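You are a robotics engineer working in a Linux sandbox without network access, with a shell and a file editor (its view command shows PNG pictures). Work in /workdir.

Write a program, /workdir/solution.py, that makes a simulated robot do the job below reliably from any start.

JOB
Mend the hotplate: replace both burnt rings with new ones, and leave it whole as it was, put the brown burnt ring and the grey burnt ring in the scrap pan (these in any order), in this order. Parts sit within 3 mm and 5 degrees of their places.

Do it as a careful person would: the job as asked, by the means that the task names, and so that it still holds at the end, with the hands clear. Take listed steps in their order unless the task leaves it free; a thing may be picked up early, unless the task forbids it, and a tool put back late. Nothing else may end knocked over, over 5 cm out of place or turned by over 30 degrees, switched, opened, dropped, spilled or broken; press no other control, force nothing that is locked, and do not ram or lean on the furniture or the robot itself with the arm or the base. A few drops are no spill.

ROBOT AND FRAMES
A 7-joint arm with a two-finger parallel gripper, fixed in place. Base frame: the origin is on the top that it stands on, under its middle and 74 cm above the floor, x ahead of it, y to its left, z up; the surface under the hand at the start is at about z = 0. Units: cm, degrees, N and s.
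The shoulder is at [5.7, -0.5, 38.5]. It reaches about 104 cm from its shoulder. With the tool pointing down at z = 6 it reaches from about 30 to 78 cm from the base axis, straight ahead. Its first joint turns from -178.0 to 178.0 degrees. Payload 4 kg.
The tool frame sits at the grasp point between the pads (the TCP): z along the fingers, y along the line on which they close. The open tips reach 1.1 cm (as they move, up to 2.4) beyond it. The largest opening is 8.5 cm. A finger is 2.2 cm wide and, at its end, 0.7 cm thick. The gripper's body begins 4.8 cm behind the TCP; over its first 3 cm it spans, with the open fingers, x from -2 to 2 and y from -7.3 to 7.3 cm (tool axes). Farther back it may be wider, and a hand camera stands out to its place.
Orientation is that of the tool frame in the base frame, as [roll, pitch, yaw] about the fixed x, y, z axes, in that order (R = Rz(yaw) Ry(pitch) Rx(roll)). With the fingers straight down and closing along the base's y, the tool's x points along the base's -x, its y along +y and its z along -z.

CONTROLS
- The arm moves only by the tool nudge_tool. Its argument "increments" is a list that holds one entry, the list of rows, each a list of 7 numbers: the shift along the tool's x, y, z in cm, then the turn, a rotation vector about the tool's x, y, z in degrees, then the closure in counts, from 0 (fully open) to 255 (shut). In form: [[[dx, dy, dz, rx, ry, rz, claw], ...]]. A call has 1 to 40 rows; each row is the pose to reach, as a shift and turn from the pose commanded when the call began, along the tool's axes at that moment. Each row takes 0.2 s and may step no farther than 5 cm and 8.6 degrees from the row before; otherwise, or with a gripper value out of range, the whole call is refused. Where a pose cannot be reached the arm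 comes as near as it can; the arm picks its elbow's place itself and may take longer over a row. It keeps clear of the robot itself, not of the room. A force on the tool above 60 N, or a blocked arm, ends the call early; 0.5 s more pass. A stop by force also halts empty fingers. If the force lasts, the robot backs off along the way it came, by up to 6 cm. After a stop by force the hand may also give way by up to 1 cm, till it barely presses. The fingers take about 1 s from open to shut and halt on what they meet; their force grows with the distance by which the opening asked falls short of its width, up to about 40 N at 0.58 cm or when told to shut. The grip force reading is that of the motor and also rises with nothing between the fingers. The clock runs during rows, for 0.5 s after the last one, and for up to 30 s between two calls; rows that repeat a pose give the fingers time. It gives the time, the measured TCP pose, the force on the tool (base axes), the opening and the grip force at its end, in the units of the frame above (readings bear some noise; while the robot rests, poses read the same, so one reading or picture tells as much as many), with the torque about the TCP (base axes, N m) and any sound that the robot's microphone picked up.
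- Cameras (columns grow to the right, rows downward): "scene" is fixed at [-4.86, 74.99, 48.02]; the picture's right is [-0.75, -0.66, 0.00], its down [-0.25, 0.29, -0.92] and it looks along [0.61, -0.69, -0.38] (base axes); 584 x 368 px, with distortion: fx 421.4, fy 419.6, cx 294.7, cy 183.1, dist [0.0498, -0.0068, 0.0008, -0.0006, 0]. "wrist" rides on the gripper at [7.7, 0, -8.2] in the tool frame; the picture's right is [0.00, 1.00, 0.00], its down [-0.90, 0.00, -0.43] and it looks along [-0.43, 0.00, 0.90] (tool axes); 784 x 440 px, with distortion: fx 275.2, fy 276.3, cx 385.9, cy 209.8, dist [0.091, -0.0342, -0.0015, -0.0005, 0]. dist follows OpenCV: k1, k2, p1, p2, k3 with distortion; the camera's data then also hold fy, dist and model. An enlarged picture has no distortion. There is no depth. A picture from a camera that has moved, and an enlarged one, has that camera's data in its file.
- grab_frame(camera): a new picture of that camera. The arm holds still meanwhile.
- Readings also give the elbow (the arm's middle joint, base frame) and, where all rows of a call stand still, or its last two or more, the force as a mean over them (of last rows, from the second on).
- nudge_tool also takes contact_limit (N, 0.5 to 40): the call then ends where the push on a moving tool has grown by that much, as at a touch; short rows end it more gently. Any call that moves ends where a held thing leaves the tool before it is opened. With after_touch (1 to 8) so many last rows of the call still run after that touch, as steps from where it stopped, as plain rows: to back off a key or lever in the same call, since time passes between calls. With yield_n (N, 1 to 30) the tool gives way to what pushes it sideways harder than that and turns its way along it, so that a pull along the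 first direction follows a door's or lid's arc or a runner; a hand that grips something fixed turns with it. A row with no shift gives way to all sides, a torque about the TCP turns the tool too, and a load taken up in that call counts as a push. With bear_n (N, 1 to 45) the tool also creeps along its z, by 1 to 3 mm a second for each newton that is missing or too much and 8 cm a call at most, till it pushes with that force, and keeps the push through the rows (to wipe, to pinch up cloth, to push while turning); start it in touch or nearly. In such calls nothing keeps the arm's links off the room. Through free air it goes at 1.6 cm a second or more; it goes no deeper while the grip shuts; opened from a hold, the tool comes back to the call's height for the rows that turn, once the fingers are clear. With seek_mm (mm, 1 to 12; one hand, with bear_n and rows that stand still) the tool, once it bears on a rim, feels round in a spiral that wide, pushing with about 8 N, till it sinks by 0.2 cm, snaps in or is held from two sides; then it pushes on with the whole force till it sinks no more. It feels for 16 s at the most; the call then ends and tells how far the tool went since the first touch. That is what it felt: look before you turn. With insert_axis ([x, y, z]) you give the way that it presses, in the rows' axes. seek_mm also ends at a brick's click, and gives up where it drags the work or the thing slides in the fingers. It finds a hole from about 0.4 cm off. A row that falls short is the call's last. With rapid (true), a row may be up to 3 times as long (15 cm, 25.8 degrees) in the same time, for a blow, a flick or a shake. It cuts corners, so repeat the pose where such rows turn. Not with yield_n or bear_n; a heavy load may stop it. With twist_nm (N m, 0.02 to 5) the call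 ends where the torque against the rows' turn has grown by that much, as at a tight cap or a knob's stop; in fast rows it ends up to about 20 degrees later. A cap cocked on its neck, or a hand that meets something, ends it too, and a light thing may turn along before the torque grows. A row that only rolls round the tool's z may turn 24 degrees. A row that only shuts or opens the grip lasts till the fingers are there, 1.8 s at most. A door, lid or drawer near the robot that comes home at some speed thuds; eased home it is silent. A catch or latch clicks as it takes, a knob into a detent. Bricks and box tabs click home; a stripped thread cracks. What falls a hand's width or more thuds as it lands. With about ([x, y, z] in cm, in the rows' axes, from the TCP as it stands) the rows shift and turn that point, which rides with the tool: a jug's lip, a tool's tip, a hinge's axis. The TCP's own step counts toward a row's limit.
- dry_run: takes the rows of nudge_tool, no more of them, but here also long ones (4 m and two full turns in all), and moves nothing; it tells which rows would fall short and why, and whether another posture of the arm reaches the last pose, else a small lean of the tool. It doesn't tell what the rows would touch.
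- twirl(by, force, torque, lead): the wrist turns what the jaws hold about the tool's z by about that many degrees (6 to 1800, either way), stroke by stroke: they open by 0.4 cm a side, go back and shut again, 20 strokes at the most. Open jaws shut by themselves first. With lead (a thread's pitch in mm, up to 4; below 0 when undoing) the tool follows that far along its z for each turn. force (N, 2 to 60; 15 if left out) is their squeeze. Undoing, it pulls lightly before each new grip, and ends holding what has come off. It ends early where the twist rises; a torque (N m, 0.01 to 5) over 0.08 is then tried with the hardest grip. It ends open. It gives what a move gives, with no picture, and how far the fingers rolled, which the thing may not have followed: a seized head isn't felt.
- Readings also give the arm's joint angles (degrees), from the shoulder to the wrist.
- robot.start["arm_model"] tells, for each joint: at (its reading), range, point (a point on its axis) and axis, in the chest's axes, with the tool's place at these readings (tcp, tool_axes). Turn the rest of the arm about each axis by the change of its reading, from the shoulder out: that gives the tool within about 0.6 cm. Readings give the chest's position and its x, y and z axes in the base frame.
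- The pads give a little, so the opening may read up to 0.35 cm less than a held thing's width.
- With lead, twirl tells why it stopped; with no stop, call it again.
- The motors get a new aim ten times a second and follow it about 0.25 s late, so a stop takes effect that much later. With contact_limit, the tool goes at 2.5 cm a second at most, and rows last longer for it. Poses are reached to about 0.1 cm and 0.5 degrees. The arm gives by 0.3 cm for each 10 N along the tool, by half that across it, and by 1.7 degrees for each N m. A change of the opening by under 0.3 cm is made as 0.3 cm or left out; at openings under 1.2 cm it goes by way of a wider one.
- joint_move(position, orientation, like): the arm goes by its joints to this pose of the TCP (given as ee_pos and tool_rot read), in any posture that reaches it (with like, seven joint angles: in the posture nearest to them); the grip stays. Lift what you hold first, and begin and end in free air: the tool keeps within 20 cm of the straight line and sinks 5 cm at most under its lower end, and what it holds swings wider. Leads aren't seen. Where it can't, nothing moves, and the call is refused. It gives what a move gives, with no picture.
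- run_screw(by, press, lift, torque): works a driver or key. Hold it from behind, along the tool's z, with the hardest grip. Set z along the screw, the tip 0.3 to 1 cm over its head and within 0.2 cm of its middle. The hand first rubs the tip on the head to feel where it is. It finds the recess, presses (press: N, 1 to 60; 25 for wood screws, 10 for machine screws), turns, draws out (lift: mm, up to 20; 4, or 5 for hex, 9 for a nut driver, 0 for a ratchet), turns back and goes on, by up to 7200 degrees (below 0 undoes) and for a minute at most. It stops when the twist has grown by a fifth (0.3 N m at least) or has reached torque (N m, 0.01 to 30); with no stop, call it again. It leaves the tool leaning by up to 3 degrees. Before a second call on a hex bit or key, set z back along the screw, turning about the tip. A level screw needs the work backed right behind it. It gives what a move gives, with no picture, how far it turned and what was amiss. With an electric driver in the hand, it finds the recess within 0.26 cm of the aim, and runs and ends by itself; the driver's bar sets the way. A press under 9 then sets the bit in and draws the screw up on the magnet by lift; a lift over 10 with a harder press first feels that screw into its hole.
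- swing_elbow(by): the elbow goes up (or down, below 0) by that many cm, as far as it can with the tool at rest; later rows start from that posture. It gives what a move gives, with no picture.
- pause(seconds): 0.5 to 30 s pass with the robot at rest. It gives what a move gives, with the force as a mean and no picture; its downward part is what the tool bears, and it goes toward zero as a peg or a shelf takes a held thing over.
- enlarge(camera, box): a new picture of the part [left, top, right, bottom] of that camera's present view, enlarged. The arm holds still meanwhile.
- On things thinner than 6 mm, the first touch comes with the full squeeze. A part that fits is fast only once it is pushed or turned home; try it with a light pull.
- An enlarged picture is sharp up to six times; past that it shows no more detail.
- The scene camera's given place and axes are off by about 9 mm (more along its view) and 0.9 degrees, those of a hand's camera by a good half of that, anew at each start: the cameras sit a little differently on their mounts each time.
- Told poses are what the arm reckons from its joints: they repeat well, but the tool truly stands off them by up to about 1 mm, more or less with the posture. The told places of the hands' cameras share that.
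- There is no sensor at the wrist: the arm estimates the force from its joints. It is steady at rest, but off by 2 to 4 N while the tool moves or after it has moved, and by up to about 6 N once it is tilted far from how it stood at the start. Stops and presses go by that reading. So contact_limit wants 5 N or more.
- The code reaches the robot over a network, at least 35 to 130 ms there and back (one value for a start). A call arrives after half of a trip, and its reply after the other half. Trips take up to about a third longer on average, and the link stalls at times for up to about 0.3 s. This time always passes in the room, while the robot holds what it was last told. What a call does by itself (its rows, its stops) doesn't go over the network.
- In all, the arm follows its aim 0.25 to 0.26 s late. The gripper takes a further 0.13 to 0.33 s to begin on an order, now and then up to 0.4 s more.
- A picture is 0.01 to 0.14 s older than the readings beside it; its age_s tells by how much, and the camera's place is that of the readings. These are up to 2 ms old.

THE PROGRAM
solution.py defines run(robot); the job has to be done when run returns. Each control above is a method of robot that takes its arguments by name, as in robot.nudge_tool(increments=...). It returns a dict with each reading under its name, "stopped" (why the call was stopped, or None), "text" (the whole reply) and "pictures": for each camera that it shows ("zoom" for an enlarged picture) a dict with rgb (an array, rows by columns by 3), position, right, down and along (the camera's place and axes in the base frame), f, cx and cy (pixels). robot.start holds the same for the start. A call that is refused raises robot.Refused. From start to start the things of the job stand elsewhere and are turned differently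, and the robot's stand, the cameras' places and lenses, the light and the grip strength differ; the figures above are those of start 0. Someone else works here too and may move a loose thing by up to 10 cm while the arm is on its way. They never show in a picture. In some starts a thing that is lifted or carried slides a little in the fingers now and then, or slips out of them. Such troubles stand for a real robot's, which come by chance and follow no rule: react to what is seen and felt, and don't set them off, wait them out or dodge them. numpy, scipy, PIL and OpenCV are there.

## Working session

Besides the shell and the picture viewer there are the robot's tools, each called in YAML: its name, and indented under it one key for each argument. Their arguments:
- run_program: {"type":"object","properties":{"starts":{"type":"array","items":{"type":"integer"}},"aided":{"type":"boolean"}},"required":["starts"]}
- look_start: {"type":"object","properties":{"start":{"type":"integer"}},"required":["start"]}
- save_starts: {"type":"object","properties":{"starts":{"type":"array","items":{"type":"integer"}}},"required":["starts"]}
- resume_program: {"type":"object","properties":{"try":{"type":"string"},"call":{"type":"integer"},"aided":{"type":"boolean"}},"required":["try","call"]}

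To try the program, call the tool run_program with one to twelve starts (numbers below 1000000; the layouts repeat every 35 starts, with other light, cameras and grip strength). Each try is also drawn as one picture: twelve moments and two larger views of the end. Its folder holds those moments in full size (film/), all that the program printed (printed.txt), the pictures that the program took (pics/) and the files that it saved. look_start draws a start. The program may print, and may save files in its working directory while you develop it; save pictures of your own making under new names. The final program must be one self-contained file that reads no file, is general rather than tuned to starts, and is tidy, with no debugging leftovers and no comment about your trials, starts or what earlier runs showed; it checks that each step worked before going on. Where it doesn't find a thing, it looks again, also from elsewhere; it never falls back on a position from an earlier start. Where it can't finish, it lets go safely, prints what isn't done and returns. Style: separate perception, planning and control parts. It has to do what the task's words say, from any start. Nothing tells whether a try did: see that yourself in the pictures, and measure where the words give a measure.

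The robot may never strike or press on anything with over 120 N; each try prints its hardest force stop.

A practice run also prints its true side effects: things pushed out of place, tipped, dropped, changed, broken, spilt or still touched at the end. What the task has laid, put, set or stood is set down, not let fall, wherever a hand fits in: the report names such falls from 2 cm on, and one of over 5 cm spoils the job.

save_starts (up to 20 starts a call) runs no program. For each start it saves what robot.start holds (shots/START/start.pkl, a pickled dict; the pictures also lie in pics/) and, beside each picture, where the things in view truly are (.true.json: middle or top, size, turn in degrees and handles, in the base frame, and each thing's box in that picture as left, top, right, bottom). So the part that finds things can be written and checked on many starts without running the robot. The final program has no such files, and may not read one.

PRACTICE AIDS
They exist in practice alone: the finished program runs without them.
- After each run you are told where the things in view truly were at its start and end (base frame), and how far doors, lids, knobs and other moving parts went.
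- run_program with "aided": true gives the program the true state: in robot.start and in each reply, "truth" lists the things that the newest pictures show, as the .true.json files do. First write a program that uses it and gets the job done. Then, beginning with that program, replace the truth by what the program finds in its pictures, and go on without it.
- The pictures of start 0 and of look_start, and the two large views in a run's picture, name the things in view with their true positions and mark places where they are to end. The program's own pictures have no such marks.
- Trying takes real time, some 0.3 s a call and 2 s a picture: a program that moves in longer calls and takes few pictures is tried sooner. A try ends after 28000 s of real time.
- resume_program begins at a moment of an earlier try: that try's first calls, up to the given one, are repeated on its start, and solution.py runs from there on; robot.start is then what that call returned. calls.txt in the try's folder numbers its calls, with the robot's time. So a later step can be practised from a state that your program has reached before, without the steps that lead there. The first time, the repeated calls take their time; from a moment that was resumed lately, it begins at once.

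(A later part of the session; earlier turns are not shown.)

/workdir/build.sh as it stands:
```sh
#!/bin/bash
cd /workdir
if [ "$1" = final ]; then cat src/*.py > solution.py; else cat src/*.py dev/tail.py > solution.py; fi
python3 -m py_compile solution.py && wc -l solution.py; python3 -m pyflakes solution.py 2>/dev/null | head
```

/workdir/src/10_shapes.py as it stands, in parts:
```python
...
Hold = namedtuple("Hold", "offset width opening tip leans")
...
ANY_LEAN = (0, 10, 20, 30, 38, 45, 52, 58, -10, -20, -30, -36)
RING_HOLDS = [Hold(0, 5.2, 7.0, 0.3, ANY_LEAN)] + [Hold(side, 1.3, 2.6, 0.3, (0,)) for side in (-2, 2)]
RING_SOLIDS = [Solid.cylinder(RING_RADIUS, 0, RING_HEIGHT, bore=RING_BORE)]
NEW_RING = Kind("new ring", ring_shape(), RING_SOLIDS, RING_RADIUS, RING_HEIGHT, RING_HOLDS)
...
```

```bash
cd /workdir && python3 - <<'E'
import re
p='src/10_shapes.py'; s=open(p).read()
s=s.replace("""RING_HOLDS = [Hold(0, 5.2, 7.0, 0.3, ANY_LEAN)] + [Hold(side, 1.3, 2.6, 0.3, (0,)) for side in (-2, 2)]
""","""RING_HOLDS = [Hold(0, 5.2, 7.0, 0.3, ANY_LEAN)] + [Hold(side, 1.4, 2.6, 0.3, (0, 10, -10, 20, -20))
                                                   for side in (-2, 2)]
""")
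open(p,'w').write(s)
E
./build.sh && cat dev/fake.py && time python3 dev/fake.py 30 && grep -E "PLAN|PRINT|FAIL" /tmp/fake_30.txt
```

```text
2072 solution.py
"""Planner test: perfect arm, perception replaced by the truth.  N or N:seed (with slips)."""
import sys,json,pickle,os,time,numpy as np
os.makedirs(f'/tmp/fk{os.getpid()}',exist_ok=True); os.chdir(f'/tmp/fk{os.getpid()}'); G={}
exec(compile(open('/workdir/solution.py').read(),'solution.py','exec'),G); globals().update({k:v for k,v in G.items() if not k.startswith('__')})
class Fake:
    class Refused(Exception): pass
    def __init__(s,n):
        s.start=pickle.load(open(f'/workdir/shots/{n}/start.pkl','rb')); s.r={k:v for k,v in s.start.items() if k not in('pictures','arm_model')}
        s.T=pose(s.r['ee_pos'],axes=Rotation.from_euler('xyz',s.r['tool_rot'],degrees=True).as_matrix()); s.w=8.5; s.t=0; s.want=0
        s.th={}; s.slip=1e9; s.carried=0; s.reach=Reach(s.start); s.r['stopped']=None; s.gone=False
        for c in('scene','wrist'):
            for t in json.load(open(f'/workdir/shots/{n}/pics/000_{c}.true.json'))['things']: s.th[(t['name'],tuple(t.get('centre',t.get('top'))))]=t
    def rep(s): return dict(s.r,ee_pos=s.T[:3,3].round(2).tolist(),tool_rot=Rotation.from_matrix(s.T[:3,:3]).as_euler('xyz',degrees=True).round(1).tolist(),width=s.w,clock=round(s.t,1),text='')
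    def nudge_tool(s,increments,**k):
        R=np.array(increments[0]); assert len(R)<=40
        d=np.diff(np.vstack([np.zeros(6),R[:,:6]]),axis=0)
        assert np.linalg.norm(d[:,:3],axis=1).max()<=5 and np.linalg.norm(d[:,3:],axis=1).max()<=8.6,(np.linalg.norm(d[:,:3],axis=1).max(),np.linalg.norm(d[:,3:],axis=1).max())
        if R[-1,6]==255 and s.want and len(R)>1:
            if s.carried+len(R)>s.slip:
                R=R[:max(int(s.slip-s.carried),1)]; s.want=0; s.slip=s.rng.uniform(10,400)+s.carried
            s.carried+=len(R)
        s.T=s.T@twist(R[-1,:6]); s.w=8.5*(1-R[-1,6]/255) if R[-1,6]<255 else s.want; s.t+=.5+.2*len(R); return s.rep()
    def dry_run(s,increments):
        assert len(increments[0])<=40
        ok=all(s.reach.near<np.linalg.norm(s.reach.wrist(s.T@twist(r[:6])))<s.reach.far for r in increments[0])
        return {'text':'ok' if ok else 'would fall short'}
    def joint_move(s,position,orientation,like): s.T=pose(position,axes=Rotation.from_euler('xyz',orientation,degrees=True).as_matrix()); return s.rep()
take=Arm.take
def go(arg):
    n,_,seed=arg.partition(':'); n=int(n)
    f=Fake(n); L=lambda name:[t for t in f.th.values() if t['name']==name]; rng=f.rng=np.random.default_rng(int(seed or 0)*100+n)
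    if seed: f.slip=rng.uniform(2,300)
    def hot(s):
        s.arm.go(at_height(s.arm.tool,46)); s.arm.lookout(0)
        g=L('pan grate'); s.layout.hotplate=pose([*np.mean([t['centre'][:2] for t in g],axis=0),0],g[0]['yaw']-90)
        s.layout.parts=[Part(k,s.layout.seat(b,k),b) for b in BURNERS for k in (BURNT_RING,CAP,GRATE)]
    def loose(s):
        p=L('scrap'); s.layout.pan=pose([*p[0]['top'][:2],0],p[0]['yaw']) if p else s.layout.hotplate@pose([10,-35,0],90)
        s.layout.parts+=[Part(NEW_RING,pose([*t['centre'][:2],0],t['yaw']-90)) for t in L('new flame ring')]
        if seed and rng.random()<.3:
            r=s.layout.parts[-1]; home=r.pose
            while True:
                r.pose=shifted(home,rng.uniform(3,10)*heading(rng.uniform(0,360))); P=surface_points(placed(r.kind.solids,r.pose),.6)
                if min(so.distance(P).min() for so in s.layout.solids(r))>1.5 and mapped(inverse(s.layout.hotplate),r.pose[:3,3])[0]<19: break
    def tk(s,p,h): f.want=h.width; return take(s,p,h)
    def search(s,p):
        if not list(s.visits(at_height(p.pose,11 if s.layout.burner_at(at_height(p.pose,9)) is not None else 0)[:3,3],13+p.kind.radius,2)): print('NO VIEW')
        last=p.pose; sol=s.layout.solids(p)
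        for _ in range(300):
            g=pose(last[:3,3]+[*rng.normal(0,1.2+_/60,2),0],yaw_of(last)+rng.normal(0,5 if p.kind is GRATE else 20)); P=surface_points(placed(p.kind.solids,g),.4)
            if p.kind is CAP: P=np.vstack([P,mapped(g,1.5*heading(np.arange(0,360,30)))])
            d=lambda dz:min(min(so.distance(P-dz*Z).min() for so in sol),(P[:,2]-dz).min())
            if d(0)<0: continue
            dz=0
            while d(dz)>.03: dz+=d(dz)
            g=shifted(g,-dz*Z); lv=min(s.layout.levels(p.kind,g),key=lambda z:abs(z-g[2,3]))
            if abs(lv-g[2,3])<.45: g=at_height(g,lv); break
            if p.kind is GRATE or g[2,3]>13: break
        p.pose,p.astray=g,False
    Arm.take=tk; Scout.find_hotplate=hot; Scout.find_loose_things=loose; Scout.see=lambda s,p:True; Scout.see_grip=lambda s:None; Scout.see_pan=lambda s:True
    Scout.search=search; Scout.inspect=Scout.search_pan=lambda s:None; Scout.is_bench=lambda s,f:1.
    t=time.process_time(); so=sys.stdout; sys.stdout=open('/dev/null','w'); run(f); sys.stdout=so; T=open('log.txt').read().splitlines(); open(f'/tmp/fake_{arg}.txt','w').write('\n'.join(T))
    def show(l):
        w=l.split()
        if l.startswith('PLAN'): return w[1][0]+('-NONE' if 'none' in l else w[w.index('lean')+1]+'w'*(float(w[w.index('open')+1])<3)+'_'*('bench' in l)+'T'*('TIGHT' in l))
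        if 'slipped' in l: return '*'
        if l.startswith('PRINT The hot'): return 'OK'
        if l.startswith(('PRINT','Trace',' PUT F')) or 'Error' in l: return '['+l[:130]+']'
    print(arg,'cpu %.0f t %.0f'%(time.process_time()-t,f.t),*filter(None,map(show,T)),flush=True)
for a in sys.argv[1:]: go(a)
30 cpu 9 t 301 g0 c0 b10_ n-20w_ n-10 c0 g0 g0 c0 b-10_ n-10 c0 g0 b20 b10 OK
PLAN grate from (55.00 12.00 8.50 y90.0 t0.0) yaw 45 lean 0 roll 11 open 5.5 direct goal (35.00 12.00 9.40 y45.0 t0.0)
PLAN cap from (55.00 12.00 10.90 y90.0 t0.0) yaw 75 lean 0 roll 41 open 7.4 direct goal (58.80 7.00 8.50 y90.0 t0.0)
PLAN burnt ring from (55.00 12.00 9.90 y90.0 t0.0) yaw 30 lean 10 roll -2 open 7.0 bench goal (80.00 9.00 0.00 y90.0 t0.0) [1.3s]
PLAN new ring from (18.00 16.40 0.00 y9.0 t0.0) yaw 54 lean -20 roll -24 open 2.6 bench goal (47.50 29.00 0.00 y105.0 t0.0) [2.5s]
PLAN new ring from (47.50 29.00 0.00 y90.0 t0.0) yaw 105 lean -10 roll 44 open 7.0 direct goal (55.00 12.00 9.90 y90.0 t0.0)
PLAN cap from (58.80 17.00 8.50 y105.0 t0.0) yaw 90 lean 0 roll 52 open 6.6 direct goal (55.00 12.00 10.90 y90.0 t0.0)
PLAN grate from (35.00 12.00 9.40 y135.0 t0.0) yaw 90 lean 0 roll 48 open 5.5 direct goal (55.00 12.00 8.50 y90.0 t0.0)
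PLAN grate from (35.00 12.00 8.50 y90.0 t0.0) yaw 45 lean 0 roll 3 open 5.5 direct goal (55.00 12.00 9.40 y45.0 t0.0)
PLAN cap from (35.00 12.00 10.90 y90.0 t0.0) yaw 15 lean 0 roll -27 open 7.4 direct goal (38.80 7.00 8.50 y90.0 t0.0)
PLAN burnt ring from (35.00 12.00 9.90 y90.0 t0.0) yaw 90 lean -10 roll 39 open 7.0 bench goal (62.50 29.00 0.00 y90.0 t0.0) [1.9s]
PLAN new ring from (15.80 24.30 0.00 y-1.0 t0.0) yaw 14 lean -10 roll -65 open 7.0 direct goal (35.00 12.00 9.90 y90.0 t0.0)
PLAN cap from (31.20 17.00 8.50 y165.0 t0.0) yaw 120 lean 0 roll 66 open 6.6 direct goal (35.00 12.00 10.90 y90.0 t0.0)
PLAN grate from (55.00 12.00 9.40 y45.0 t0.0) yaw -0 lean 0 roll -34 open 5.5 direct goal (35.00 12.00 8.50 y90.0 t0.0)
PLAN burnt ring from (80.00 9.00 0.00 y75.0 t0.0) yaw 30 lean 20 roll 7 open 7.0 direct goal (81.50 24.41 0.40 y-159.0 t0.0)
PLAN burnt ring from (62.50 29.00 0.00 y90.0 t0.0) yaw -45 lean 10 roll -97 open 6.0 direct goal (74.50 21.72 0.40 y-159.0 t0.0)
PRINT The hotplate is mended and both burnt rings are in the scrap pan.
real	0m10.054s
user	0m10.053s
sys	0m0.098s
```

run_program:
  starts: [0,30,3]
  aided: true

```text
start 0: the program ran to its end; ended at 403 s after 298 calls; force stops 0; side effects: none; picture: runs/014_start0/film.png
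truly, at the start (base frame, cm): new flame ring middle [26.1, 27.1, 0.8], turned 51.0 degrees; burner cap middle [60.0, 7.0, 11.7], turned 180.0 degrees; pan grate middle [60.0, 7.0, 11.3], turned 180.0 degrees; new flame ring middle [18.7, 14.7, 0.8], turned -177.0 degrees; burner cap middle [40.0, 7.0, 11.7], turned 180.0 degrees; pan grate middle [40.0, 7.0, 11.3], turned 180.0 degrees; burnt ring middle [60.0, 7.0, 10.7], turned 180.0 degrees; burnt ring middle [40.0, 7.0, 10.7], turned 180.0 degrees; scrap top [82.2, 16.2, 0.4], turned -152.0 degrees; salvaged hotplate middle [50.0, 6.0, 5.6], turned 180.0 degrees; salvaged hotplate left knob middle [60.0, 19.1, 4.5], turned to -0.0 degrees (shut 0.0, open 90.0); salvaged hotplate right knob middle [40.0, 19.1, 4.5], turned to 0.0 degrees (shut 0.0, open 90.0); leaflet middle [48.2, -29.6, 13.3], turned 171.0 degrees
truly, at the end (base frame, cm): new flame ring middle [60.1, 7.0, 10.7], turned -180.0 degrees; burner cap middle [60.0, 6.9, 11.7], turned -179.0 degrees; pan grate middle [60.0, 7.0, 11.3], turned 180.0 degrees; new flame ring middle [40.0, 7.0, 10.7], turned -180.0 degrees; burner cap middle [40.0, 7.1, 11.7], turned -180.0 degrees; pan grate middle [40.0, 7.0, 11.3], turned 180.0 degrees; burnt ring middle [79.1, 14.6, 1.2], turned 178.0 degrees; burnt ring middle [85.0, 17.8, 1.2], turned -121.0 degrees; scrap top [82.2, 16.2, 0.4], turned -152.0 degrees; scrap pan middle [82.2, 16.2, 1.5], turned -152.0 degrees; salvaged hotplate left knob middle [60.0, 19.1, 4.5], turned to 0.0 degrees (shut 0.0, open 90.0); salvaged hotplate middle [50.0, 6.0, 5.6], turned 180.0 degrees; salvaged hotplate right knob middle [40.0, 19.1, 4.5], turned to 0.0 degrees (shut 0.0, open 90.0)
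truly, parts that move: salvaged hotplate left knob turns from 0 (shut) to 90 (open) degrees: -0 at the start, -0 to -0 on the way, 0 at the end; salvaged hotplate right knob turns from 0 (shut) to 90 (open) degrees: 0 at the start, 0 to 0 on the way, 0 at the end
The hotplate is mended and both burnt rings are in the scrap pan.

start 30: the program ran to its end; ended at 455 s after 362 calls; force stops 0; side effects: none; picture: runs/014_start30/film.png
truly, at the start (base frame, cm): new flame ring middle [15.8, 24.3, 0.8], turned 89.0 degrees; burner cap middle [55.0, 12.0, 11.7], turned 180.0 degrees; pan grate middle [55.0, 12.0, 11.3], turned 180.0 degrees; new flame ring middle [18.0, 16.4, 0.8], turned 99.0 degrees; burner cap middle [35.0, 12.0, 11.7], turned 180.0 degrees; pan grate middle [35.0, 12.0, 11.3], turned 180.0 degrees; burnt ring middle [55.0, 12.0, 10.7], turned 180.0 degrees; burnt ring middle [35.0, 12.0, 10.7], turned 180.0 degrees; scrap top [77.3, 22.8, 0.4], turned -159.0 degrees; salvaged hotplate right knob middle [35.0, 24.1, 4.5], turned to 0.0 degrees (shut 0.0, open 90.0); salvaged hotplate left knob middle [55.0, 24.1, 4.5], turned to 0.0 degrees (shut 0.0, open 90.0); salvaged hotplate middle [45.0, 11.0, 5.6], turned 180.0 degrees
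truly, at the end (base frame, cm): new flame ring middle [55.0, 12.0, 10.7], turned -175.0 degrees; burner cap middle [55.0, 12.0, 11.7], turned -180.0 degrees; pan grate middle [55.0, 12.0, 11.3], turned 180.0 degrees; new flame ring middle [34.9, 12.0, 10.7], turned 180.0 degrees; burner cap middle [34.9, 11.9, 11.7], turned -180.0 degrees; pan grate middle [35.0, 12.0, 11.3], turned -180.0 degrees; burnt ring middle [74.0, 21.5, 1.2], turned -174.0 degrees; burnt ring middle [80.1, 23.8, 1.2], turned -159.0 degrees; scrap top [77.3, 22.8, 0.4], turned -159.0 degrees; scrap pan middle [77.3, 22.8, 1.5], turned -159.0 degrees; salvaged hotplate left knob middle [55.0, 24.1, 4.5], turned to 0.0 degrees (shut 0.0, open 90.0); salvaged hotplate middle [45.0, 11.0, 5.6], turned 180.0 degrees; salvaged hotplate right knob middle [35.0, 24.1, 4.5], turned to 0.0 degrees (shut 0.0, open 90.0)
truly, parts that move: salvaged hotplate right knob turns from 0 (shut) to 90 (open) degrees: 0 at the start, 0 to 0 on the way, 0 at the end; salvaged hotplate left knob turns from 0 (shut) to 90 (open) degrees: 0 at the start, 0 to 0 on the way, 0 at the end
The hotplate is mended and both burnt rings are in the scrap pan.

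start 3: the program ran to its end; ended at 641 s after 462 calls; force stops 0; side effects: none; picture: runs/014_start3/film.png
truly, at the start (base frame, cm): new flame ring middle [44.0, 35.8, 0.8], turned -88.0 degrees; burner cap middle [55.0, 17.0, 11.7], turned 180.0 degrees; pan grate middle [55.0, 17.0, 11.3], turned 180.0 degrees; new flame ring middle [16.5, 28.7, 0.8], turned 61.0 degrees; burner cap middle [35.0, 17.0, 11.7], turned 180.0 degrees; pan grate middle [35.0, 17.0, 11.3], turned 180.0 degrees; burnt ring middle [55.0, 17.0, 10.7], turned 180.0 degrees; burnt ring middle [35.0, 17.0, 10.7], turned 180.0 degrees; scrap top [82.8, 27.3, 0.4], turned -144.0 degrees; salvaged hotplate right knob middle [35.0, 29.1, 4.5], turned to 0.0 degrees (shut 0.0, open 90.0); salvaged hotplate middle [45.0, 16.0, 5.6], turned 180.0 degrees
truly, at the end (base frame, cm): new flame ring middle [55.0, 17.1, 10.7], turned 180.0 degrees; burner cap middle [55.0, 17.1, 11.7], turned -179.0 degrees; pan grate middle [55.0, 17.1, 11.3], turned 180.0 degrees; new flame ring middle [34.9, 17.0, 10.7], turned -180.0 degrees; burner cap middle [34.9, 17.0, 11.7], turned 178.0 degrees; pan grate middle [34.9, 17.0, 11.3], turned 180.0 degrees; burnt ring middle [79.9, 25.2, 1.2], turned 172.0 degrees; burnt ring middle [85.4, 29.2, 1.2], turned -145.0 degrees; scrap top [82.8, 27.3, 0.4], turned -144.0 degrees; scrap pan middle [82.8, 27.3, 1.5], turned -144.0 degrees; salvaged hotplate left knob middle [55.0, 29.1, 4.5], turned to 0.0 degrees (shut 0.0, open 90.0); salvaged hotplate middle [45.0, 16.0, 5.6], turned 180.0 degrees
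truly, parts that move: salvaged hotplate right knob turns from 0 (shut) to 90 (open) degrees: 0 at the start, 0 to 0 on the way, 0 at the end; salvaged hotplate left knob turns from 0 (shut) to 90 (open) degrees: 0 at the start, 0 to 0 on the way, 0 at the end
the cap slipped out of the fingers; trying again
the cap slipped out of the fingers; trying again
the fingers did not get hold of the cap; trying again
the grate slipped out of the fingers; trying again
The hotplate is mended and both burnt rings are in the scrap pan.
```

```bash
cd /workdir && grep -vE "^  #|^     fit" runs/014_start30/log.txt | cut -c1-190 | head -60
```

```text
   TRUE#3 new flame ring [15.8, 24.3, 0.8] y89.0 t0
   TRUE#3 burner cap [55.0, 12.0, 11.7] y180.0 t0
   TRUE#3 pan grate [55.0, 12.0, 11.3] y180.0 t0
   TRUE#3 new flame ring [18.0, 16.4, 0.8] y99.0 t0
   TRUE#3 burner cap [35.0, 12.0, 11.7] y180.0 t0
   TRUE#3 pan grate [35.0, 12.0, 11.3] y180.0 t0
   TRUE#3 burnt ring [55.0, 12.0, 10.7] y180.0 t0
   TRUE#3 burnt ring [35.0, 12.0, 10.7] y180.0 t0
   TRUE#3 scrap [77.3, 22.8, 0.4] y-159.0 tNone
   TRUE#3 leaflet [42.2, -19.8, 13.3] y167.0 t0
   TRUE#3 salvaged hotplate [45.0, 11.0, 5.6] y180.0 t0
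   TRUE#12 scrap pan [77.3, 22.8, 1.5] y-159.0 t0
HOTPLATE True guess (45.33 12.00 0.00 y90.0 t0.0) -> (44.95 12.01 0.00 y89.9 t0.0) mount [-0.4   0.21  0.96  0.05  0.45 -0.14] [1.8s]
LOOSE pan (77.27 22.81 0.00 y20.9 t0.0) rings ['(18.02 16.44 0.00 y9.0 t0.0)', '(15.78 24.31 0.00 y-0.2 t0.0)'] [2.3s]
PLAN grate from (54.95 12.00 8.50 y89.9 t0.0) yaw -45 lean 0 roll -79 open 5.5 direct goal (34.95 12.02 9.40 y44.9 t0.0)
 SEE#34 grate True (55.00 11.99 8.50 y90.0 t0.0) err(0.00 -0.01 -0.05 y-0.0) true[55.0, 12.0, 11.3] t0
 GRIP#41 grate change [-0.  0.  0. -0. -0. -0.] err(0.07 0.03 -0.04 y-0.0) true[34.9, 11.9, 15.9] t0
   TRUE#46 pan grate [34.9, 12.0, 12.2] y-135.0 t0
 SEE#46 grate True (34.88 12.03 9.40 y135.0 t0.0) err(-0.02 0.03 -0.05 y-0.0) true[34.9, 12.0, 12.2] t0
PLAN cap from (54.95 12.00 10.90 y89.9 t0.0) yaw -15 lean 0 roll -49 open 7.4 direct goal (58.75 6.99 8.50 y89.9 t0.0)
 SEE#51 cap True (54.99 12.01 10.90 y89.9 t0.0) err(-0.01 0.01 -0.05 y-0.1) true[55.0, 12.0, 11.7] t0
 GRIP#58 cap change [-0.  0. -0. -0. -0. -0.] err(-0.05 -0.03 -0.02 y0.0) true[59.9, 15.8, 13.0] t1
   TRUE#63 burner cap [60.0, 15.9, 9.3] y-165.0 t0
 SEE#63 cap True (59.98 15.91 8.50 y104.9 t0.0) err(-0.02 0.01 -0.05 y-0.1) true[60.0, 15.9, 9.3] t0
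PLAN burnt ring from (54.95 12.00 9.90 y89.9 t0.0) yaw -30 lean 0 roll -64 open 7.0 bench goal (74.95 6.48 0.00 y89.9 t0.0) [1.8s]
 SEE#68 burnt ring True (54.92 12.01 9.90 y89.9 t0.0) err(-0.08 0.01 0.00 y-0.1) true[55.0, 12.0, 10.7] t0
 GRIP#75 burnt ring change [-0. -0.  0. -0. -0. -0.] err(-0.10 0.06 -0.06 y0.0) true[75.0, 6.5, 4.6] t0
   TRUE#80 burnt ring [75.1, 6.4, 0.8] y165.0 t0
 SEE#80 burnt ring True (75.10 6.39 0.00 y74.9 t0.0) err(0.00 -0.01 0.00 y-0.1) true[75.1, 6.4, 0.8] t0
PLAN new ring from (18.02 16.44 0.00 y9.0 t0.0) none [10.0s]
PLAN new ring from (15.78 24.31 0.00 y-0.2 t0.0) yaw 15 lean -10 roll -65 open 7.0 direct goal (54.95 12.00 9.90 y89.9 t0.0)
 SEE#112 new ring True (15.82 24.36 0.00 y-0.9 t0.0) err(0.02 0.06 0.00 y0.1) true[15.8, 24.3, 0.8] t0
 GRIP#119 new ring change [ 0.22 -0.1  -0.02 -0.    1.49 -0.  ] err(-0.16 0.13 0.07 y-4.9) true[55.0, 12.2, 14.5] t1
   TRUE#124 new flame ring [55.1, 11.9, 10.7] y-175.0 t0
 SEE#124 new ring True (54.98 11.99 9.90 y93.7 t0.0) err(-0.12 0.09 0.00 y-1.3) true[55.1, 11.9, 10.7] t0
PLAN cap from (59.98 15.91 8.50 y104.9 t0.0) yaw 45 lean 10 roll 11 open 7.4 direct goal (54.95 12.00 10.90 y89.9 t0.0)
 SEE#129 cap True (59.97 15.89 8.50 y104.9 t0.0) err(-0.03 -0.01 -0.05 y-0.1) true[60.0, 15.9, 9.3] t0
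 GRIP#136 cap change [ 0.  0. -0. -0. -0. -0.] err(0.02 -0.07 -0.05 y-0.1) true[55.0, 12.1, 15.5] t0
 SEE#141 cap True (54.95 12.09 10.90 y89.9 t0.0) err(-0.05 0.09 -0.05 y-0.1) true[55.0, 12.0, 11.7] t0
PLAN grate from (34.88 12.03 9.40 y135.0 t0.0) yaw -0 lean 0 roll -43 open 5.5 direct goal (54.95 12.00 8.50 y89.9 t0.0)
 SEE#146 grate True (34.91 12.02 9.40 y135.0 t0.0) err(0.01 0.02 -0.05 y-0.0) true[34.9, 12.0, 12.2] t0
 GRIP#153 grate change [-0.06  0.02  0.43  0.   -0.19  0.04] err(-0.07 0.04 0.07 y-0.1) true[55.0, 12.0, 14.5] t0
 SEE#158 grate True (55.01 12.00 8.50 y89.9 t0.0) err(0.01 0.00 -0.05 y-0.1) true[55.0, 12.0, 11.3] t0
PLAN grate from (34.95 12.02 8.50 y89.9 t0.0) yaw -45 lean 0 roll -88 open 5.5 direct goal (54.95 12.00 9.40 y44.9 t0.0)
 SEE#163 grate True (34.96 11.98 8.50 y90.0 t0.0) err(-0.04 -0.02 -0.05 y-0.0) true[35.0, 12.0, 11.3] t0
 GRIP#170 grate change [-0.  0.  0. -0. -0. -0.] err(-0.05 0.02 -0.01 y-0.0) true[55.0, 12.1, 15.9] t0
   TRUE#175 pan grate [55.0, 11.9, 12.2] y-135.0 t0
 SEE#175 grate True (55.00 11.95 9.40 y134.8 t0.0) err(-0.00 0.05 -0.05 y-0.2) true[55.0, 11.9, 12.2] t0
PLAN cap from (34.95 12.02 10.90 y89.9 t0.0) yaw 15 lean 0 roll -28 open 7.4 direct goal (38.75 7.01 8.50 y89.9 t0.0)
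 SEE#180 cap True (34.97 12.02 10.90 y89.9 t0.0) err(-0.03 0.02 -0.05 y-0.1) true[35.0, 12.0, 11.7] t0
 GRIP#187 cap change [ 0. -0.  0. -0. -0. -0.] err(0.02 -0.03 -0.01 y-0.2) true[31.1, 17.1, 13.1] t0
   TRUE#192 burner cap [31.1, 17.1, 9.3] y-105.0 t0
 SEE#192 cap True (31.03 17.18 8.50 y165.0 t0.0) err(-0.07 0.08 -0.05 y-0.0) true[31.1, 17.1, 9.3] t0
PLAN burnt ring from (34.95 12.02 9.90 y89.9 t0.0) yaw 90 lean -10 roll 39 open 7.0 bench goal (62.47 28.99 0.00 y89.9 t0.0) [1.2s]
 SEE#197 burnt ring True (34.95 12.12 9.90 y89.9 t0.0) err(-0.05 0.12 0.00 y-0.1) true[35.0, 12.0, 10.7] t0
 GRIP#204 burnt ring change [-0.  0. -0. -0. -0. -0.] err(0.00 0.09 -0.00 y-0.0) true[62.5, 28.9, 4.5] t0
   TRUE#209 burnt ring [62.5, 29.0, 0.8] y180.0 t0
 SEE#209 burnt ring True (62.44 29.15 0.00 y89.9 t0.0) err(-0.06 0.15 0.00 y-0.1) true[62.5, 29.0, 0.8] t0
PLAN new ring from (18.02 16.44 0.00 y9.0 t0.0) none [5.3s]
PLAN new ring from (18.02 16.44 0.00 y9.0 t0.0) TIGHT yaw -141 lean 10 roll 144 open 2.6 direct goal (34.95 12.02 9.90 y89.9 t0.0) [0.7s]
```

```bash
cd /workdir && grep -vE "^  #|^     fit|GRIP|SEE.*True" runs/014_start3/log.txt | cut -c1-170 | head -90
```

```text
   TRUE#3 new flame ring [44.0, 35.8, 0.8] y-88.0 t0
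   TRUE#3 burner cap [55.0, 17.0, 11.7] y180.0 t0
   TRUE#3 pan grate [55.0, 17.0, 11.3] y180.0 t0
   TRUE#3 new flame ring [16.5, 28.7, 0.8] y61.0 t0
   TRUE#3 burner cap [35.0, 17.0, 11.7] y180.0 t0
   TRUE#3 pan grate [35.0, 17.0, 11.3] y180.0 t0
   TRUE#3 burnt ring [55.0, 17.0, 10.7] y180.0 t0
   TRUE#3 burnt ring [35.0, 17.0, 10.7] y180.0 t0
   TRUE#3 scrap [82.8, 27.3, 0.4] y-144.0 tNone
   TRUE#3 leaflet [43.3, -11.7, 13.3] y-180.0 t0
   TRUE#3 salvaged hotplate [45.0, 16.0, 5.6] y180.0 t0
   TRUE#12 scrap pan [82.8, 27.3, 1.5] y-144.0 t0
HOTPLATE True guess (44.67 17.33 0.00 y90.0 t0.0) -> (44.88 17.02 0.00 y90.1 t0.0) mount [-0.32 -0.22  0.52 -0.07  0.43 -0.01] [1.8s]
LOOSE pan (82.63 27.34 0.00 y36.2 t0.0) rings ['(43.63 35.79 0.00 y-178.1 t0.0)', '(16.18 28.68 0.00 y-29.4 t0.0)'] [3.2s]
PLAN grate from (54.88 17.04 8.50 y90.1 t0.0) yaw -45 lean 0 roll -84 open 5.5 direct goal (34.88 17.01 9.40 y45.1 t0.0)
   TRUE#50 pan grate [34.9, 17.1, 12.2] y-135.0 t0
PLAN cap from (54.88 17.04 10.90 y90.1 t0.0) yaw -15 lean 0 roll -54 open 7.4 direct goal (58.68 12.05 8.50 y90.1 t0.0)
   TRUE#67 burner cap [60.0, 20.9, 9.3] y-165.0 t0
PLAN burnt ring from (54.88 17.04 9.90 y90.1 t0.0) yaw -30 lean 0 roll -69 open 7.0 bench goal (74.88 11.57 0.00 y90.1 t0.0) [2.4s]
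   TRUE#84 burnt ring [75.0, 11.5, 0.8] y165.0 t0
PLAN new ring from (43.63 35.79 0.00 y-178.1 t0.0) yaw 32 lean 0 roll -32 open 7.0 direct goal (54.88 17.04 9.90 y90.1 t0.0)
   TRUE#101 new flame ring [55.0, 17.1, 10.7] y180.0 t0
PLAN cap from (59.96 20.97 8.50 y105.1 t0.0) yaw 15 lean 10 roll -27 open 7.4 direct goal (54.88 17.04 10.90 y90.1 t0.0)
PRINT the cap slipped out of the fingers; trying again
 SEARCH cap from (59.98 21.04 12.44 y104.7 t0.1)
 FOUND#119 cap (59.93 21.04 8.50 y104.3 t0.0) err(-0.17 0.04 -0.05 y0.3) true[60.1, 21.0, 9.3] t0 [5.7s]
 INSPECTED burnt ring(74.92 11.55 0.00 y75.1 t0.0) cap(59.94 21.02 8.50 y104.3 t0.0) grate(34.80 17.14 9.40 y135.5 t0.0) burnt ring(34.88 17.01 9.90 y90.1 t0.0) cap(34.89
PLAN cap from (59.94 21.02 8.50 y104.3 t0.0) yaw 44 lean 10 roll 5 open 7.4 direct goal (54.88 17.04 10.90 y90.1 t0.0)
PLAN grate from (34.80 17.14 9.40 y135.5 t0.0) yaw 0 lean 0 roll -50 open 5.5 direct goal (54.88 17.04 8.50 y90.1 t0.0)
PLAN grate from (34.87 17.03 8.50 y90.1 t0.0) yaw -45 lean 0 roll -95 open 5.5 direct goal (54.88 17.04 9.40 y45.1 t0.0)
   TRUE#182 pan grate [55.1, 17.1, 12.2] y-135.0 t0
PLAN cap from (34.89 17.01 10.90 y90.1 t0.0) yaw 15 lean 0 roll -35 open 7.4 direct goal (38.68 12.01 8.50 y90.1 t0.0)
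   TRUE#199 burner cap [31.1, 22.0, 9.3] y-105.0 t0
PLAN burnt ring from (34.88 17.01 9.90 y90.1 t0.0) yaw 75 lean 10 roll 32 open 7.0 bench goal (69.85 34.07 0.00 y90.1 t0.0) [1.4s]
   TRUE#216 burnt ring [69.9, 34.1, 0.8] y180.0 t0
PLAN new ring from (16.18 28.68 0.00 y-29.4 t0.0) yaw 16 lean 0 roll -75 open 7.0 direct goal (34.88 17.01 9.90 y90.1 t0.0)
   TRUE#233 new flame ring [34.9, 17.0, 10.7] y-179.0 t0
PLAN cap from (30.99 22.04 8.50 y165.1 t0.0) yaw 90 lean 0 roll 29 open 6.6 direct goal (34.88 17.01 10.90 y90.1 t0.0)
PRINT the cap slipped out of the fingers; trying again
 SEARCH cap from (31.12 21.98 12.20 y165.1 t0.1)
   TRUE#248 burner cap [31.7, 22.2, 9.3] y-107.0 t0
 FOUND#251 cap (35.13 16.70 8.69 y165.1 t7.9) err(3.33 -5.51 0.13 y2.1) true[31.7, 22.2, 9.3] t0 [5.5s]
 INSPECTED burnt ring(74.92 11.55 0.00 y75.1 t0.0) cap(54.89 17.14 10.90 y90.1 t0.0) grate(54.93 17.12 8.50 y90.1 t0.0) burnt ring(69.76 34.17 0.00 y90.1 t0.0) cap(35.03 
PLAN new ring from (34.80 17.06 9.90 y89.7 t0.0) yaw 105 lean 0 roll 54 open 7.0 bench goal (17.35 33.98 0.00 y135.1 t0.0) [1.1s]
   TRUE#280 new flame ring [17.6, 33.9, 0.8] y-133.0 t0
PLAN cap from (35.03 16.93 8.68 y165.1 t7.9) yaw 120 lean -0 roll 70 open 7.4 direct goal (38.68 12.01 8.50 y90.1 t0.0)
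PLAN cap from (34.64 17.46 9.52 y165.3 t4.5) yaw 0 lean 10 roll -57 open 7.4 direct goal (38.68 12.01 8.50 y90.1 t0.0)
PLAN cap from (35.26 17.15 9.69 y165.3 t4.5) yaw 30 lean -0 roll -20 open 7.4 direct goal (38.68 12.01 8.50 y90.1 t0.0)
PLAN cap from (35.57 17.43 10.02 y165.3 t5.7) yaw 30 lean -0 roll -20 open 7.4 direct goal (38.68 12.01 8.50 y90.1 t0.0)
PRINT the fingers did not get hold of the cap; trying again
 SEARCH cap from (35.59 17.51 10.08 y165.3 t5.7)
 FOUND#311 cap (31.59 22.23 8.50 y165.3 t0.0) err(-0.11 0.03 -0.05 y2.3) true[31.7, 22.2, 9.3] t0 [5.2s]
 INSPECTED burnt ring(74.92 11.55 0.00 y75.1 t0.0) cap(54.89 17.13 10.90 y90.1 t0.0) grate(54.93 17.11 8.50 y90.1 t0.0) burnt ring(69.76 34.17 0.00 y90.1 t0.0) cap(31.58 
PLAN new ring from (17.50 33.90 0.00 y137.2 t0.0) yaw 122 lean 0 roll 31 open 7.0 direct goal (34.88 17.01 9.90 y90.1 t0.0)
PLAN cap from (31.58 22.20 8.50 y165.3 t0.0) yaw 90 lean 0 roll 29 open 7.4 direct goal (34.88 17.01 10.90 y90.1 t0.0)
PLAN grate from (54.94 17.15 9.40 y134.9 t0.0) yaw -0 lean 0 roll -39 open 5.5 direct goal (34.88 17.01 8.50 y90.1 t0.0)
PRINT the grate slipped out of the fingers; trying again
 SEARCH grate from (39.80 17.09 15.72 y101.0 t0.5)
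   TRUE#374 pan grate [42.8, 17.3, 12.0] y-155.0 t4
 FOUND#377 grate (42.90 17.41 9.28 y114.6 t4.5) err(-0.11 0.07 0.02 y-0.4) true[42.8, 17.3, 12.0] t4 [13.1s]
 INSPECTED burnt ring(74.92 11.55 0.00 y75.1 t0.0) cap(54.88 17.15 10.90 y90.1 t0.0) grate(54.92 17.12 8.50 y90.1 t0.0) burnt ring(69.76 34.17 0.00 y90.1 t0.0) cap(34.76 
PLAN grate from (42.93 17.39 9.28 y114.6 t4.5) yaw 70 lean 2 roll 23 open 5.5 direct goal (34.88 17.01 8.50 y90.1 t0.0)
 INSPECTED burnt ring(74.92 11.55 0.00 y75.1 t0.0) cap(54.88 17.15 10.90 y90.1 t0.0) grate(54.93 17.12 8.50 y90.1 t0.0) burnt ring(69.76 34.17 0.00 y90.1 t0.0) cap(34.76 
 PAN#422 True (82.61 27.29 0.00 y36.2 t0.0) [([82.8, 27.3, 0.4], -144.0)]
PLAN burnt ring from (69.76 34.17 0.00 y90.1 t0.0) yaw -30 lean 30 roll -90 open 7.0 direct goal (78.98 24.63 0.40 y36.2 t0.0) [0.9s]
 PAN#435 True (82.58 27.35 0.00 y35.4 t0.0) [([82.8, 27.3, 0.4], -144.0)]
   TRUE#440 burnt ring [85.4, 29.2, 1.2] y-145.0 t0
PLAN burnt ring from (74.92 11.55 0.00 y75.1 t0.0) yaw 0 lean 20 roll -31 open 7.0 direct goal (78.91 24.74 0.40 y35.4 t0.0) [0.7s]
 PAN#453 True (82.70 27.35 0.00 y36.5 t0.0) [([82.8, 27.3, 0.4], -144.0)]
   TRUE#458 burnt ring [79.9, 25.2, 1.2] y172.0 t0
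PRINT The hotplate is mended and both burnt rings are in the scrap pan.
END cpu 63
```

```bash
cd /workdir && awk '/TIGHT yaw -141/{f=1} f' runs/014_start30/log.txt | cut -c1-200 | head -40; echo; awk '/PLAN new ring from \(15.78/{f=1} f' runs/014_start30/log.txt | cut -c1-200 | grep -v "dry short" | head -32
```

```text
PLAN new ring from (18.02 16.44 0.00 y9.0 t0.0) TIGHT yaw -141 lean 10 roll 144 open 2.6 direct goal (34.95 12.02 9.90 y89.9 t0.0) [0.7s]
  #238 n1 t278 62.50 30.05 11.10 | -179.7 10.0 89.7 F 2 -1 -2 w2.55 q 20 71 -37 48 44 77 39  
  #240 n33 t285 17.57 18.78 11.88 | 180.0 -9.9 -141.0 F 1 -1 0 w2.55 q 12 57 -65 138 69 49 88  
     fit (18.01 16.50 -0.21 y9.0 t2.1) s0.98 v1.00
     fit (17.93 16.48 0.00 y9.0 t0.0) s0.98 v1.00
     fit (17.94 16.48 0.00 y9.0 t0.0) s1.00 v1.00
     fit (17.94 16.48 0.00 y9.0 t0.0) s1.00 v1.00
 SEE#241 new ring True (17.94 16.48 0.00 y9.0 t0.0) err(-0.06 0.08 0.00 y0.0) true[18.0, 16.4, 0.8] t0
  #242 n5 t287 16.89 18.25 7.22 | 179.9 -9.9 -141.0 F 1 -1 -2 w2.55 q 17 63 -56 140 84 45 77  
  #243 n8 t289 17.03 18.13 3.37 | 180.0 -9.9 -141.0 F 1 0 0 w2.55 q 19 69 -51 139 94 45 71  
  #244 n1 t290 17.02 18.16 3.36 | 179.9 -9.8 -141.0 F 1 0 -0 w1.33 q 18 69 -51 139 94 45 71  
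  #245 n5 t292 16.82 18.21 7.14 | -179.6 -10.2 -141.1 F -0 -0 -2 w1.33 q 17 63 -56 140 83 45 78  
 PUT FAILED
  #247 n25 t298 25.85 30.91 7.15 | -180.0 -10.1 165.0 F -0 -2 -4 w1.33 q 17 59 -49 117 60 37 60  
     fit (24.93 29.15 3.79 y-45.0 t0.7) s0.99 v0.73
 GRIP#248 new ring change [-0.  0. -0. -0. -0. -0.] err(-0.01 -0.03 -0.00 y0.0) true[25.0, 29.1, 4.6] t0
  #249 n1 t299 25.85 30.92 7.13 | -179.9 -9.6 164.9 F 1 -1 -1 w1.33 q 18 59 -49 117 61 37 59  
  #250 n9 t301 25.77 30.88 3.36 | 180.0 -9.7 164.9 F 2 -3 2 w1.33 q 21 63 -43 117 66 32 55  
  #251 n1 t303 25.77 30.89 3.36 | 180.0 -9.7 164.9 F 1 -2 -2 w2.24 q 21 63 -43 117 66 32 55  
  #252 n9 t306 26.63 30.55 11.91 | 180.0 -9.7 165.0 F 1 -3 -2 w2.24 q 13 55 -55 116 53 43 65  
   TRUE#253 new flame ring [24.9, 29.1, 0.8] y45.0 t0
     fit (24.92 29.16 -0.21 y-45.1 t2.1) s0.98 v1.00
     fit (24.85 29.20 0.00 y-45.1 t0.0) s0.98 v1.00
     fit (24.86 29.19 0.00 y-45.1 t0.0) s1.00 v1.00
     fit (24.86 29.19 0.00 y-45.1 t0.0) s1.00 v1.00
 SEE#253 new ring True (24.86 29.19 0.00 y-45.1 t0.0) err(-0.04 0.09 0.00 y-0.1) true[24.9, 29.1, 0.8] t0
PLAN new ring from (24.86 29.19 0.00 y-45.1 t0.0) yaw 150 lean 0 roll 73 open 7.0 direct goal (34.95 12.02 9.90 y89.9 t0.0)
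  #256 n6 t308 24.83 29.26 11.15 | 179.8 0.1 149.5 F 3 -2 -1 w2.24 q 28 46 -42 125 61 33 34  
  #257 n1 t310 24.83 29.25 11.15 | 179.7 0.1 149.9 F 0 0 -3 w7.03 q 28 46 -42 125 61 33 34  
     fit (24.92 29.15 -0.10 y-45.1 t1.1) s0.98 v1.00
     fit (24.87 29.17 0.00 y-45.1 t0.0) s0.98 v1.00
     fit (24.87 29.17 0.00 y-45.0 t0.0) s1.00 v1.00
     fit (24.87 29.17 0.00 y-45.0 t0.0) s1.00 v1.00
 SEE#258 new ring True (24.87 29.17 0.00 y-45.0 t0.0) err(-0.03 0.07 0.00 y-0.0) true[24.9, 29.1, 0.8] t0
  #259 n5 t312 24.81 29.11 6.17 | -179.7 0.0 150.0 F 2 -2 1 w7.03 q 33 52 -34 125 72 27 24  
  #260 n8 t314 24.84 29.21 2.28 | -179.7 0.0 149.9 F 2 -2 0 w7.03 q 37 56 -28 124 83 23 14  
  #261 n1 t316 24.88 29.19 2.30 | 179.9 -0.2 150.0 F 1 -2 -0 w5.39 q 37 56 -27 124 84 22 13  
  #262 n5 t317 24.92 29.23 6.17 | 179.8 -0.2 150.0 F -1 -1 -3 w5.39 q 33 52 -33 125 73 26 24  
  #264 n32 t324 31.10 18.62 16.01 | 179.6 -0.2 10.6 F 1 -4 -2 w5.39 q 27 28 -12 130 16 24 -42  
  #265 n16 t328 34.95 11.95 16.06 | 179.9 -0.2 -75.2 F 0 -1 -3 w5.39 q 29 27 9 130 -10 23 -87  

PLAN new ring from (15.78 24.31 0.00 y-0.2 t0.0) yaw 15 lean -10 roll -65 open 7.0 direct goal (54.95 12.00 9.90 y89.9 t0.0)
  #110 n36 t130 16.94 24.68 11.20 | -179.7 9.9 14.6 F -0 -0 -1 w6.09 q 41 39 -23 133 21 19 -66  
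  #111 n1 t131 16.94 24.68 11.20 | -179.7 9.9 14.6 F -0 -0 -1 w7.07 q 41 39 -23 133 21 19 -66  
     fit (15.76 24.35 -0.09 y-0.2 t1.1) s0.99 v1.00
     fit (15.82 24.36 0.00 y-0.2 t0.0) s0.98 v1.00
     fit (15.82 24.36 0.00 y-0.8 t0.0) s1.00 v1.00
     fit (15.82 24.36 0.00 y-0.9 t0.0) s1.00 v1.00
 SEE#112 new ring True (15.82 24.36 0.00 y-0.9 t0.0) err(0.02 0.06 0.00 y0.1) true[15.8, 24.3, 0.8] t0
  #113 n5 t133 16.04 24.48 6.29 | 179.6 10.2 14.1 F 2 -2 0 w7.07 q 49 46 -14 134 23 9 -68  
  #114 n8 t135 16.02 24.42 2.59 | 179.8 9.8 14.1 F 1 -2 -0 w7.07 q 52 53 -9 134 24 1 -68  
  #115 n1 t137 16.02 24.40 2.59 | -179.9 10.0 14.1 F 2 -2 -1 w5.39 q 52 53 -9 134 24 1 -68  
  #116 n5 t139 16.03 24.41 6.32 | -179.9 10.0 14.1 F -0 0 -4 w5.39 q 49 46 -14 134 22 8 -67  
  #118 n29 t145 54.95 12.29 16.38 | 179.9 10.0 105.0 F 1 -0 -3 w5.35 q -5 51 -43 92 51 60 47  
     fit (54.84 12.35 13.77 y90.1 t1.5) s0.99 v0.97
 GRIP#119 new ring change [ 0.22 -0.1  -0.02 -0.    1.49 -0.  ] err(-0.16 0.13 0.07 y-4.9) true[55.0, 12.2, 14.5] t1
  #120 n2 t147 55.07 12.05 16.21 | 179.9 11.6 105.0 F 0 1 -3 w5.35 q -3 52 -42 92 51 61 46  
  #121 n8 t149 55.02 12.07 12.61 | 179.8 11.6 105.0 F 2 -0 6 w5.35 q -3 55 -41 93 55 58 43  
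  #122 n1 t150 55.01 12.06 12.60 | 179.8 11.6 105.0 F 2 -1 1 w5.98 q -3 55 -41 93 55 58 43  
  #123 n9 t153 54.74 12.93 21.07 | 179.8 11.6 105.0 F -1 -1 -2 w5.98 q -4 48 -45 89 48 66 48  
   TRUE#124 new flame ring [55.1, 11.9, 10.7] y-175.0 t0
     fit (55.02 11.93 9.81 y89.9 t1.1) s0.99 v1.00
     fit (54.98 11.99 9.90 y89.9 t0.0) s0.99 v1.00
     fit (54.98 11.99 9.90 y93.7 t0.0) s1.00 v1.00
     fit (54.98 11.99 9.90 y93.7 t0.0) s1.00 v1.00
 SEE#124 new ring True (54.98 11.99 9.90 y93.7 t0.0) err(-0.12 0.09 0.00 y-1.3) true[55.1, 11.9, 10.7] t0
PLAN cap from (59.98 15.91 8.50 y104.9 t0.0) yaw 45 lean 10 roll 11 open 7.4 direct goal (54.95 12.00 10.90 y89.9 t0.0)
  #127 n14 t157 59.22 15.12 19.60 | -179.7 -9.7 44.7 F 1 -1 -0 w5.98 q -9 47 -38 90 31 46 7  
  #128 n1 t158 59.22 15.12 19.59 | -179.7 -9.7 44.7 F 1 -1 -1 w7.38 q -9 47 -38 90 31 46 7  
     fit (59.96 15.88 8.52 y104.9 t1.1) s1.00 v1.00
     fit (59.97 15.89 8.50 y104.9 t0.0) s1.00 v1.00
 SEE#129 cap True (59.97 15.89 8.50 y104.9 t0.0) err(-0.03 -0.01 -0.05 y-0.1) true[60.0, 15.9, 9.3] t0
  #130 n5 t160 59.87 15.82 14.69 | -180.0 -10.1 44.8 F -0 -2 0 w7.38 q -7 51 -36 90 36 40 3  
```

```bash
cd /workdir && cat dev/ld.py; grep -c "dry short" runs/014_*/log.txt; grep "dry short" runs/014_start30/log.txt | cut -c1-250 | sed -n '1p;10p;20p;30p;40p'
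```

```text
import glob,pickle,types,sys
def load(parts=None):
    m=types.ModuleType('S'); fs=sorted(glob.glob('/workdir/src/*.py'))
    for f in fs: exec(compile(open(f).read(),f,'exec'),m.__dict__)
    return m
S=load()
import numpy as np, cv2
def draw(view,items,scale=1,gamma=.7):
    im=(255*(view.rgb[...,::-1]/255)**gamma).astype(np.uint8); im=cv2.resize(im,None,fx=scale,fy=scale,interpolation=cv2.INTER_CUBIC)
    for shape,frame,*sol in items:
        span=max(0.08*view.pixels_per_cm(frame[:3,3]),1.3)
        sc=S.EdgeScan(view,shape,frame,span,sol[0] if sol else ())
        ok=sc.edges(0.,span)[1]>sc.CLEAR
        for p,o in zip(sc.pixels,ok): cv2.circle(im,tuple(np.rint(((p+.5)*scale-.5)*8).astype(int)),9,(0,255,0) if o else (0,0,255),-1,cv2.LINE_AA,3)
    return im
def mont(ims,cols,w,out='/workdir/pics/m1.png'):
    ims=[cv2.resize(i,(w,int(i.shape[0]*w/i.shape[1])),interpolation=cv2.INTER_AREA) for i in ims]; h=max(i.shape[0] for i in ims)
    M=np.zeros((h*((len(ims)+cols-1)//cols),w*cols,3),np.uint8)
    for k,i in enumerate(ims): M[h*(k//cols):h*(k//cols)+i.shape[0],w*(k%cols):w*(k%cols+1)]=i
    cv2.imwrite(out,M)
def oldview(path,w=8.5):
    d=pickle.load(open(path,'rb')); T=S.pose(d['p'][0],axes=d['p'][1])
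    return S.View(d['pic'],blockers=S.placed(S.finger_solids(w),T))
_rec={}
def rec(run):
    if run not in _rec:
        _rec.clear(); _rec[run]=pickle.load(open(glob.glob(f'/workdir/runs/{run}*/rec.pkl')[0] if '/' not in run else run+'/rec.pkl','rb'))
    return _rec[run]
def folder(run): return glob.glob(f'/workdir/runs/{run}*')[0]
def pic(run,n):
    R=rec(run); r=R[n][2]; p=dict(list(r['pictures'].values())[0])
    k=sum(1 for x in R[1:n] if isinstance(x[2],dict) and x[2].get('pictures'))
    fs=sorted(glob.glob(folder(run)+'/pics/*.png'),key=lambda f:int(f.split('/')[-1].split('_')[0]))[2:]
    p['rgb']=cv2.imread(fs[k])[...,::-1]; return p,r
def view(run,n,mount=None):
    p,r=pic(run,n); T=S.pose(r['ee_pos'],axes=S.Rotation.from_euler('xyz',r['tool_rot'],degrees=True).as_matrix())
    v=S.View(p,mount,S.placed(S.finger_solids(r['width']),T)+S.stand_solids()); v.truth=r.get('truth'); v.tool=T; return v
np.set_printoptions(suppress=True,linewidth=170)
import json
def V(run,n,mount=None,w=None):
    f=glob.glob(f'/workdir/runs/{run}*/pics/{n:03d}_*.png')[-1][:-4]; p=json.load(open(f+'.json')); p['rgb']=cv2.imread(f+'.png')[...,::-1]
    v=S.View(p,mount)
    if w is not None:
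        l=json.load(open(glob.glob(f'/workdir/runs/{run}*/pics/000_wrist.json')[0]))
        ax=np.array([[0,1,0],[-0.903,0,-0.43],[-0.43,0,0.903]]).T
        T=v.told@S.inverse(S.pose([7.7,0,-8.2],axes=ax)); v.blockers=S.placed(S.finger_solids(w),T)+S.stand_solids(); v.tool=T
    return v
KINDS={k.name:k for k in (S.NEW_RING,S.BURNT_RING,S.CAP,S.GRATE)}
NAMES = {'new ring': 'new flame ring', 'burnt ring': 'burnt ring', 'cap': 'burner cap', 'grate': 'pan grate'}
class Case:
    def __init__(s,run,d,f):
        s.run,s.file=run,f; s.tag=None
        for k,v in d.items(): setattr(s,k,np.array(v) if k in('tool','mount','pose','pan','hotplate') and v is not None else v)
        if s.tag: s.kind=KINDS[s.kind]
    def view(s,mount=None):
        p=json.load(open(s.file[:-4]+'.json')); p['rgb']=cv2.imread(s.file)[...,::-1]
        return S.View(p,s.mount if mount is None else mount,S.placed(S.finger_solids(s.width),s.tool)+S.stand_solids())
    def layout(s):
        L=S.Layout(); L.hotplate,L.pan=s.hotplate,s.pan
        for k,p in s.others: L.add(KINDS[k],np.array(p))
        return L
    def true(s,kind=None,near=None):
        kind=kind or s.kind; near=s.pose[:3,3] if near is None else near
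        c=[t for t in s.truth if t['name']==NAMES[kind.name]]
        return min(c,key=lambda t:np.linalg.norm(t['centre']-near-kind.height/2*S.Z)) if c else None
def cases(run):
    out=[]
    for d in sorted(glob.glob(f'/workdir/runs/{run}*')):
        fs=sorted(glob.glob(d+'/pics/*.png'),key=lambda f:int(f.split('/')[-1].split('_')[0]))[2:]
        try: L=open(d+'/cases.txt').read().splitlines()
        except OSError: continue
        for l in L:
            c=json.loads(l)
            if c['pic']<=len(fs): out.append(Case(d.split('/')[-1],c,fs[c['pic']-1]))
    return out
def case(run,n): return [c for c in cases(run) if c.n==n][0]
def fmt(f): return '(%.2f %.2f %.2f y%.1f t%.1f)' % (*f[:3, 3], S.yaw_of(f), S.tilt_of(f))
runs/014_start0/log.txt:0
runs/014_start3/log.txt:0
runs/014_start30/log.txt:54
  #81 dry short: "would fall short: row 20, 21, 22, 23 (row 20: the arm would meet the robot's body; short by 3.6 cm and 0.0 degrees; another posture of the arm reaches the last pose)"
  #90 dry short: "would fall short: row 20, 21, 22 (row 20: the arm would meet the robot's body; short by 3.6 cm and 0.0 degrees; another posture of the arm reaches the last pose)"
  #100 dry short: "would fall short: row 17, 18, 19, 20, 21 (row 17: the arm would meet the robot's body; short by 0.9 cm and 0.0 degrees; another posture of the arm reaches the last pose)"
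  #212 dry short: "would fall short: row 14, 15, 16, 17, 18, 19, 20, 21 (row 14: the arm would meet the robot's body; short by 1.8 cm and 0.0 degrees; another posture of the arm reaches the last pose)"
  #222 dry short: "would fall short: row 15, 16, 17, 18, 19, 20 (row 15: the arm would meet the robot's body; short by 1.8 cm and 0.0 degrees; another posture of the arm reaches the last pose)"
```

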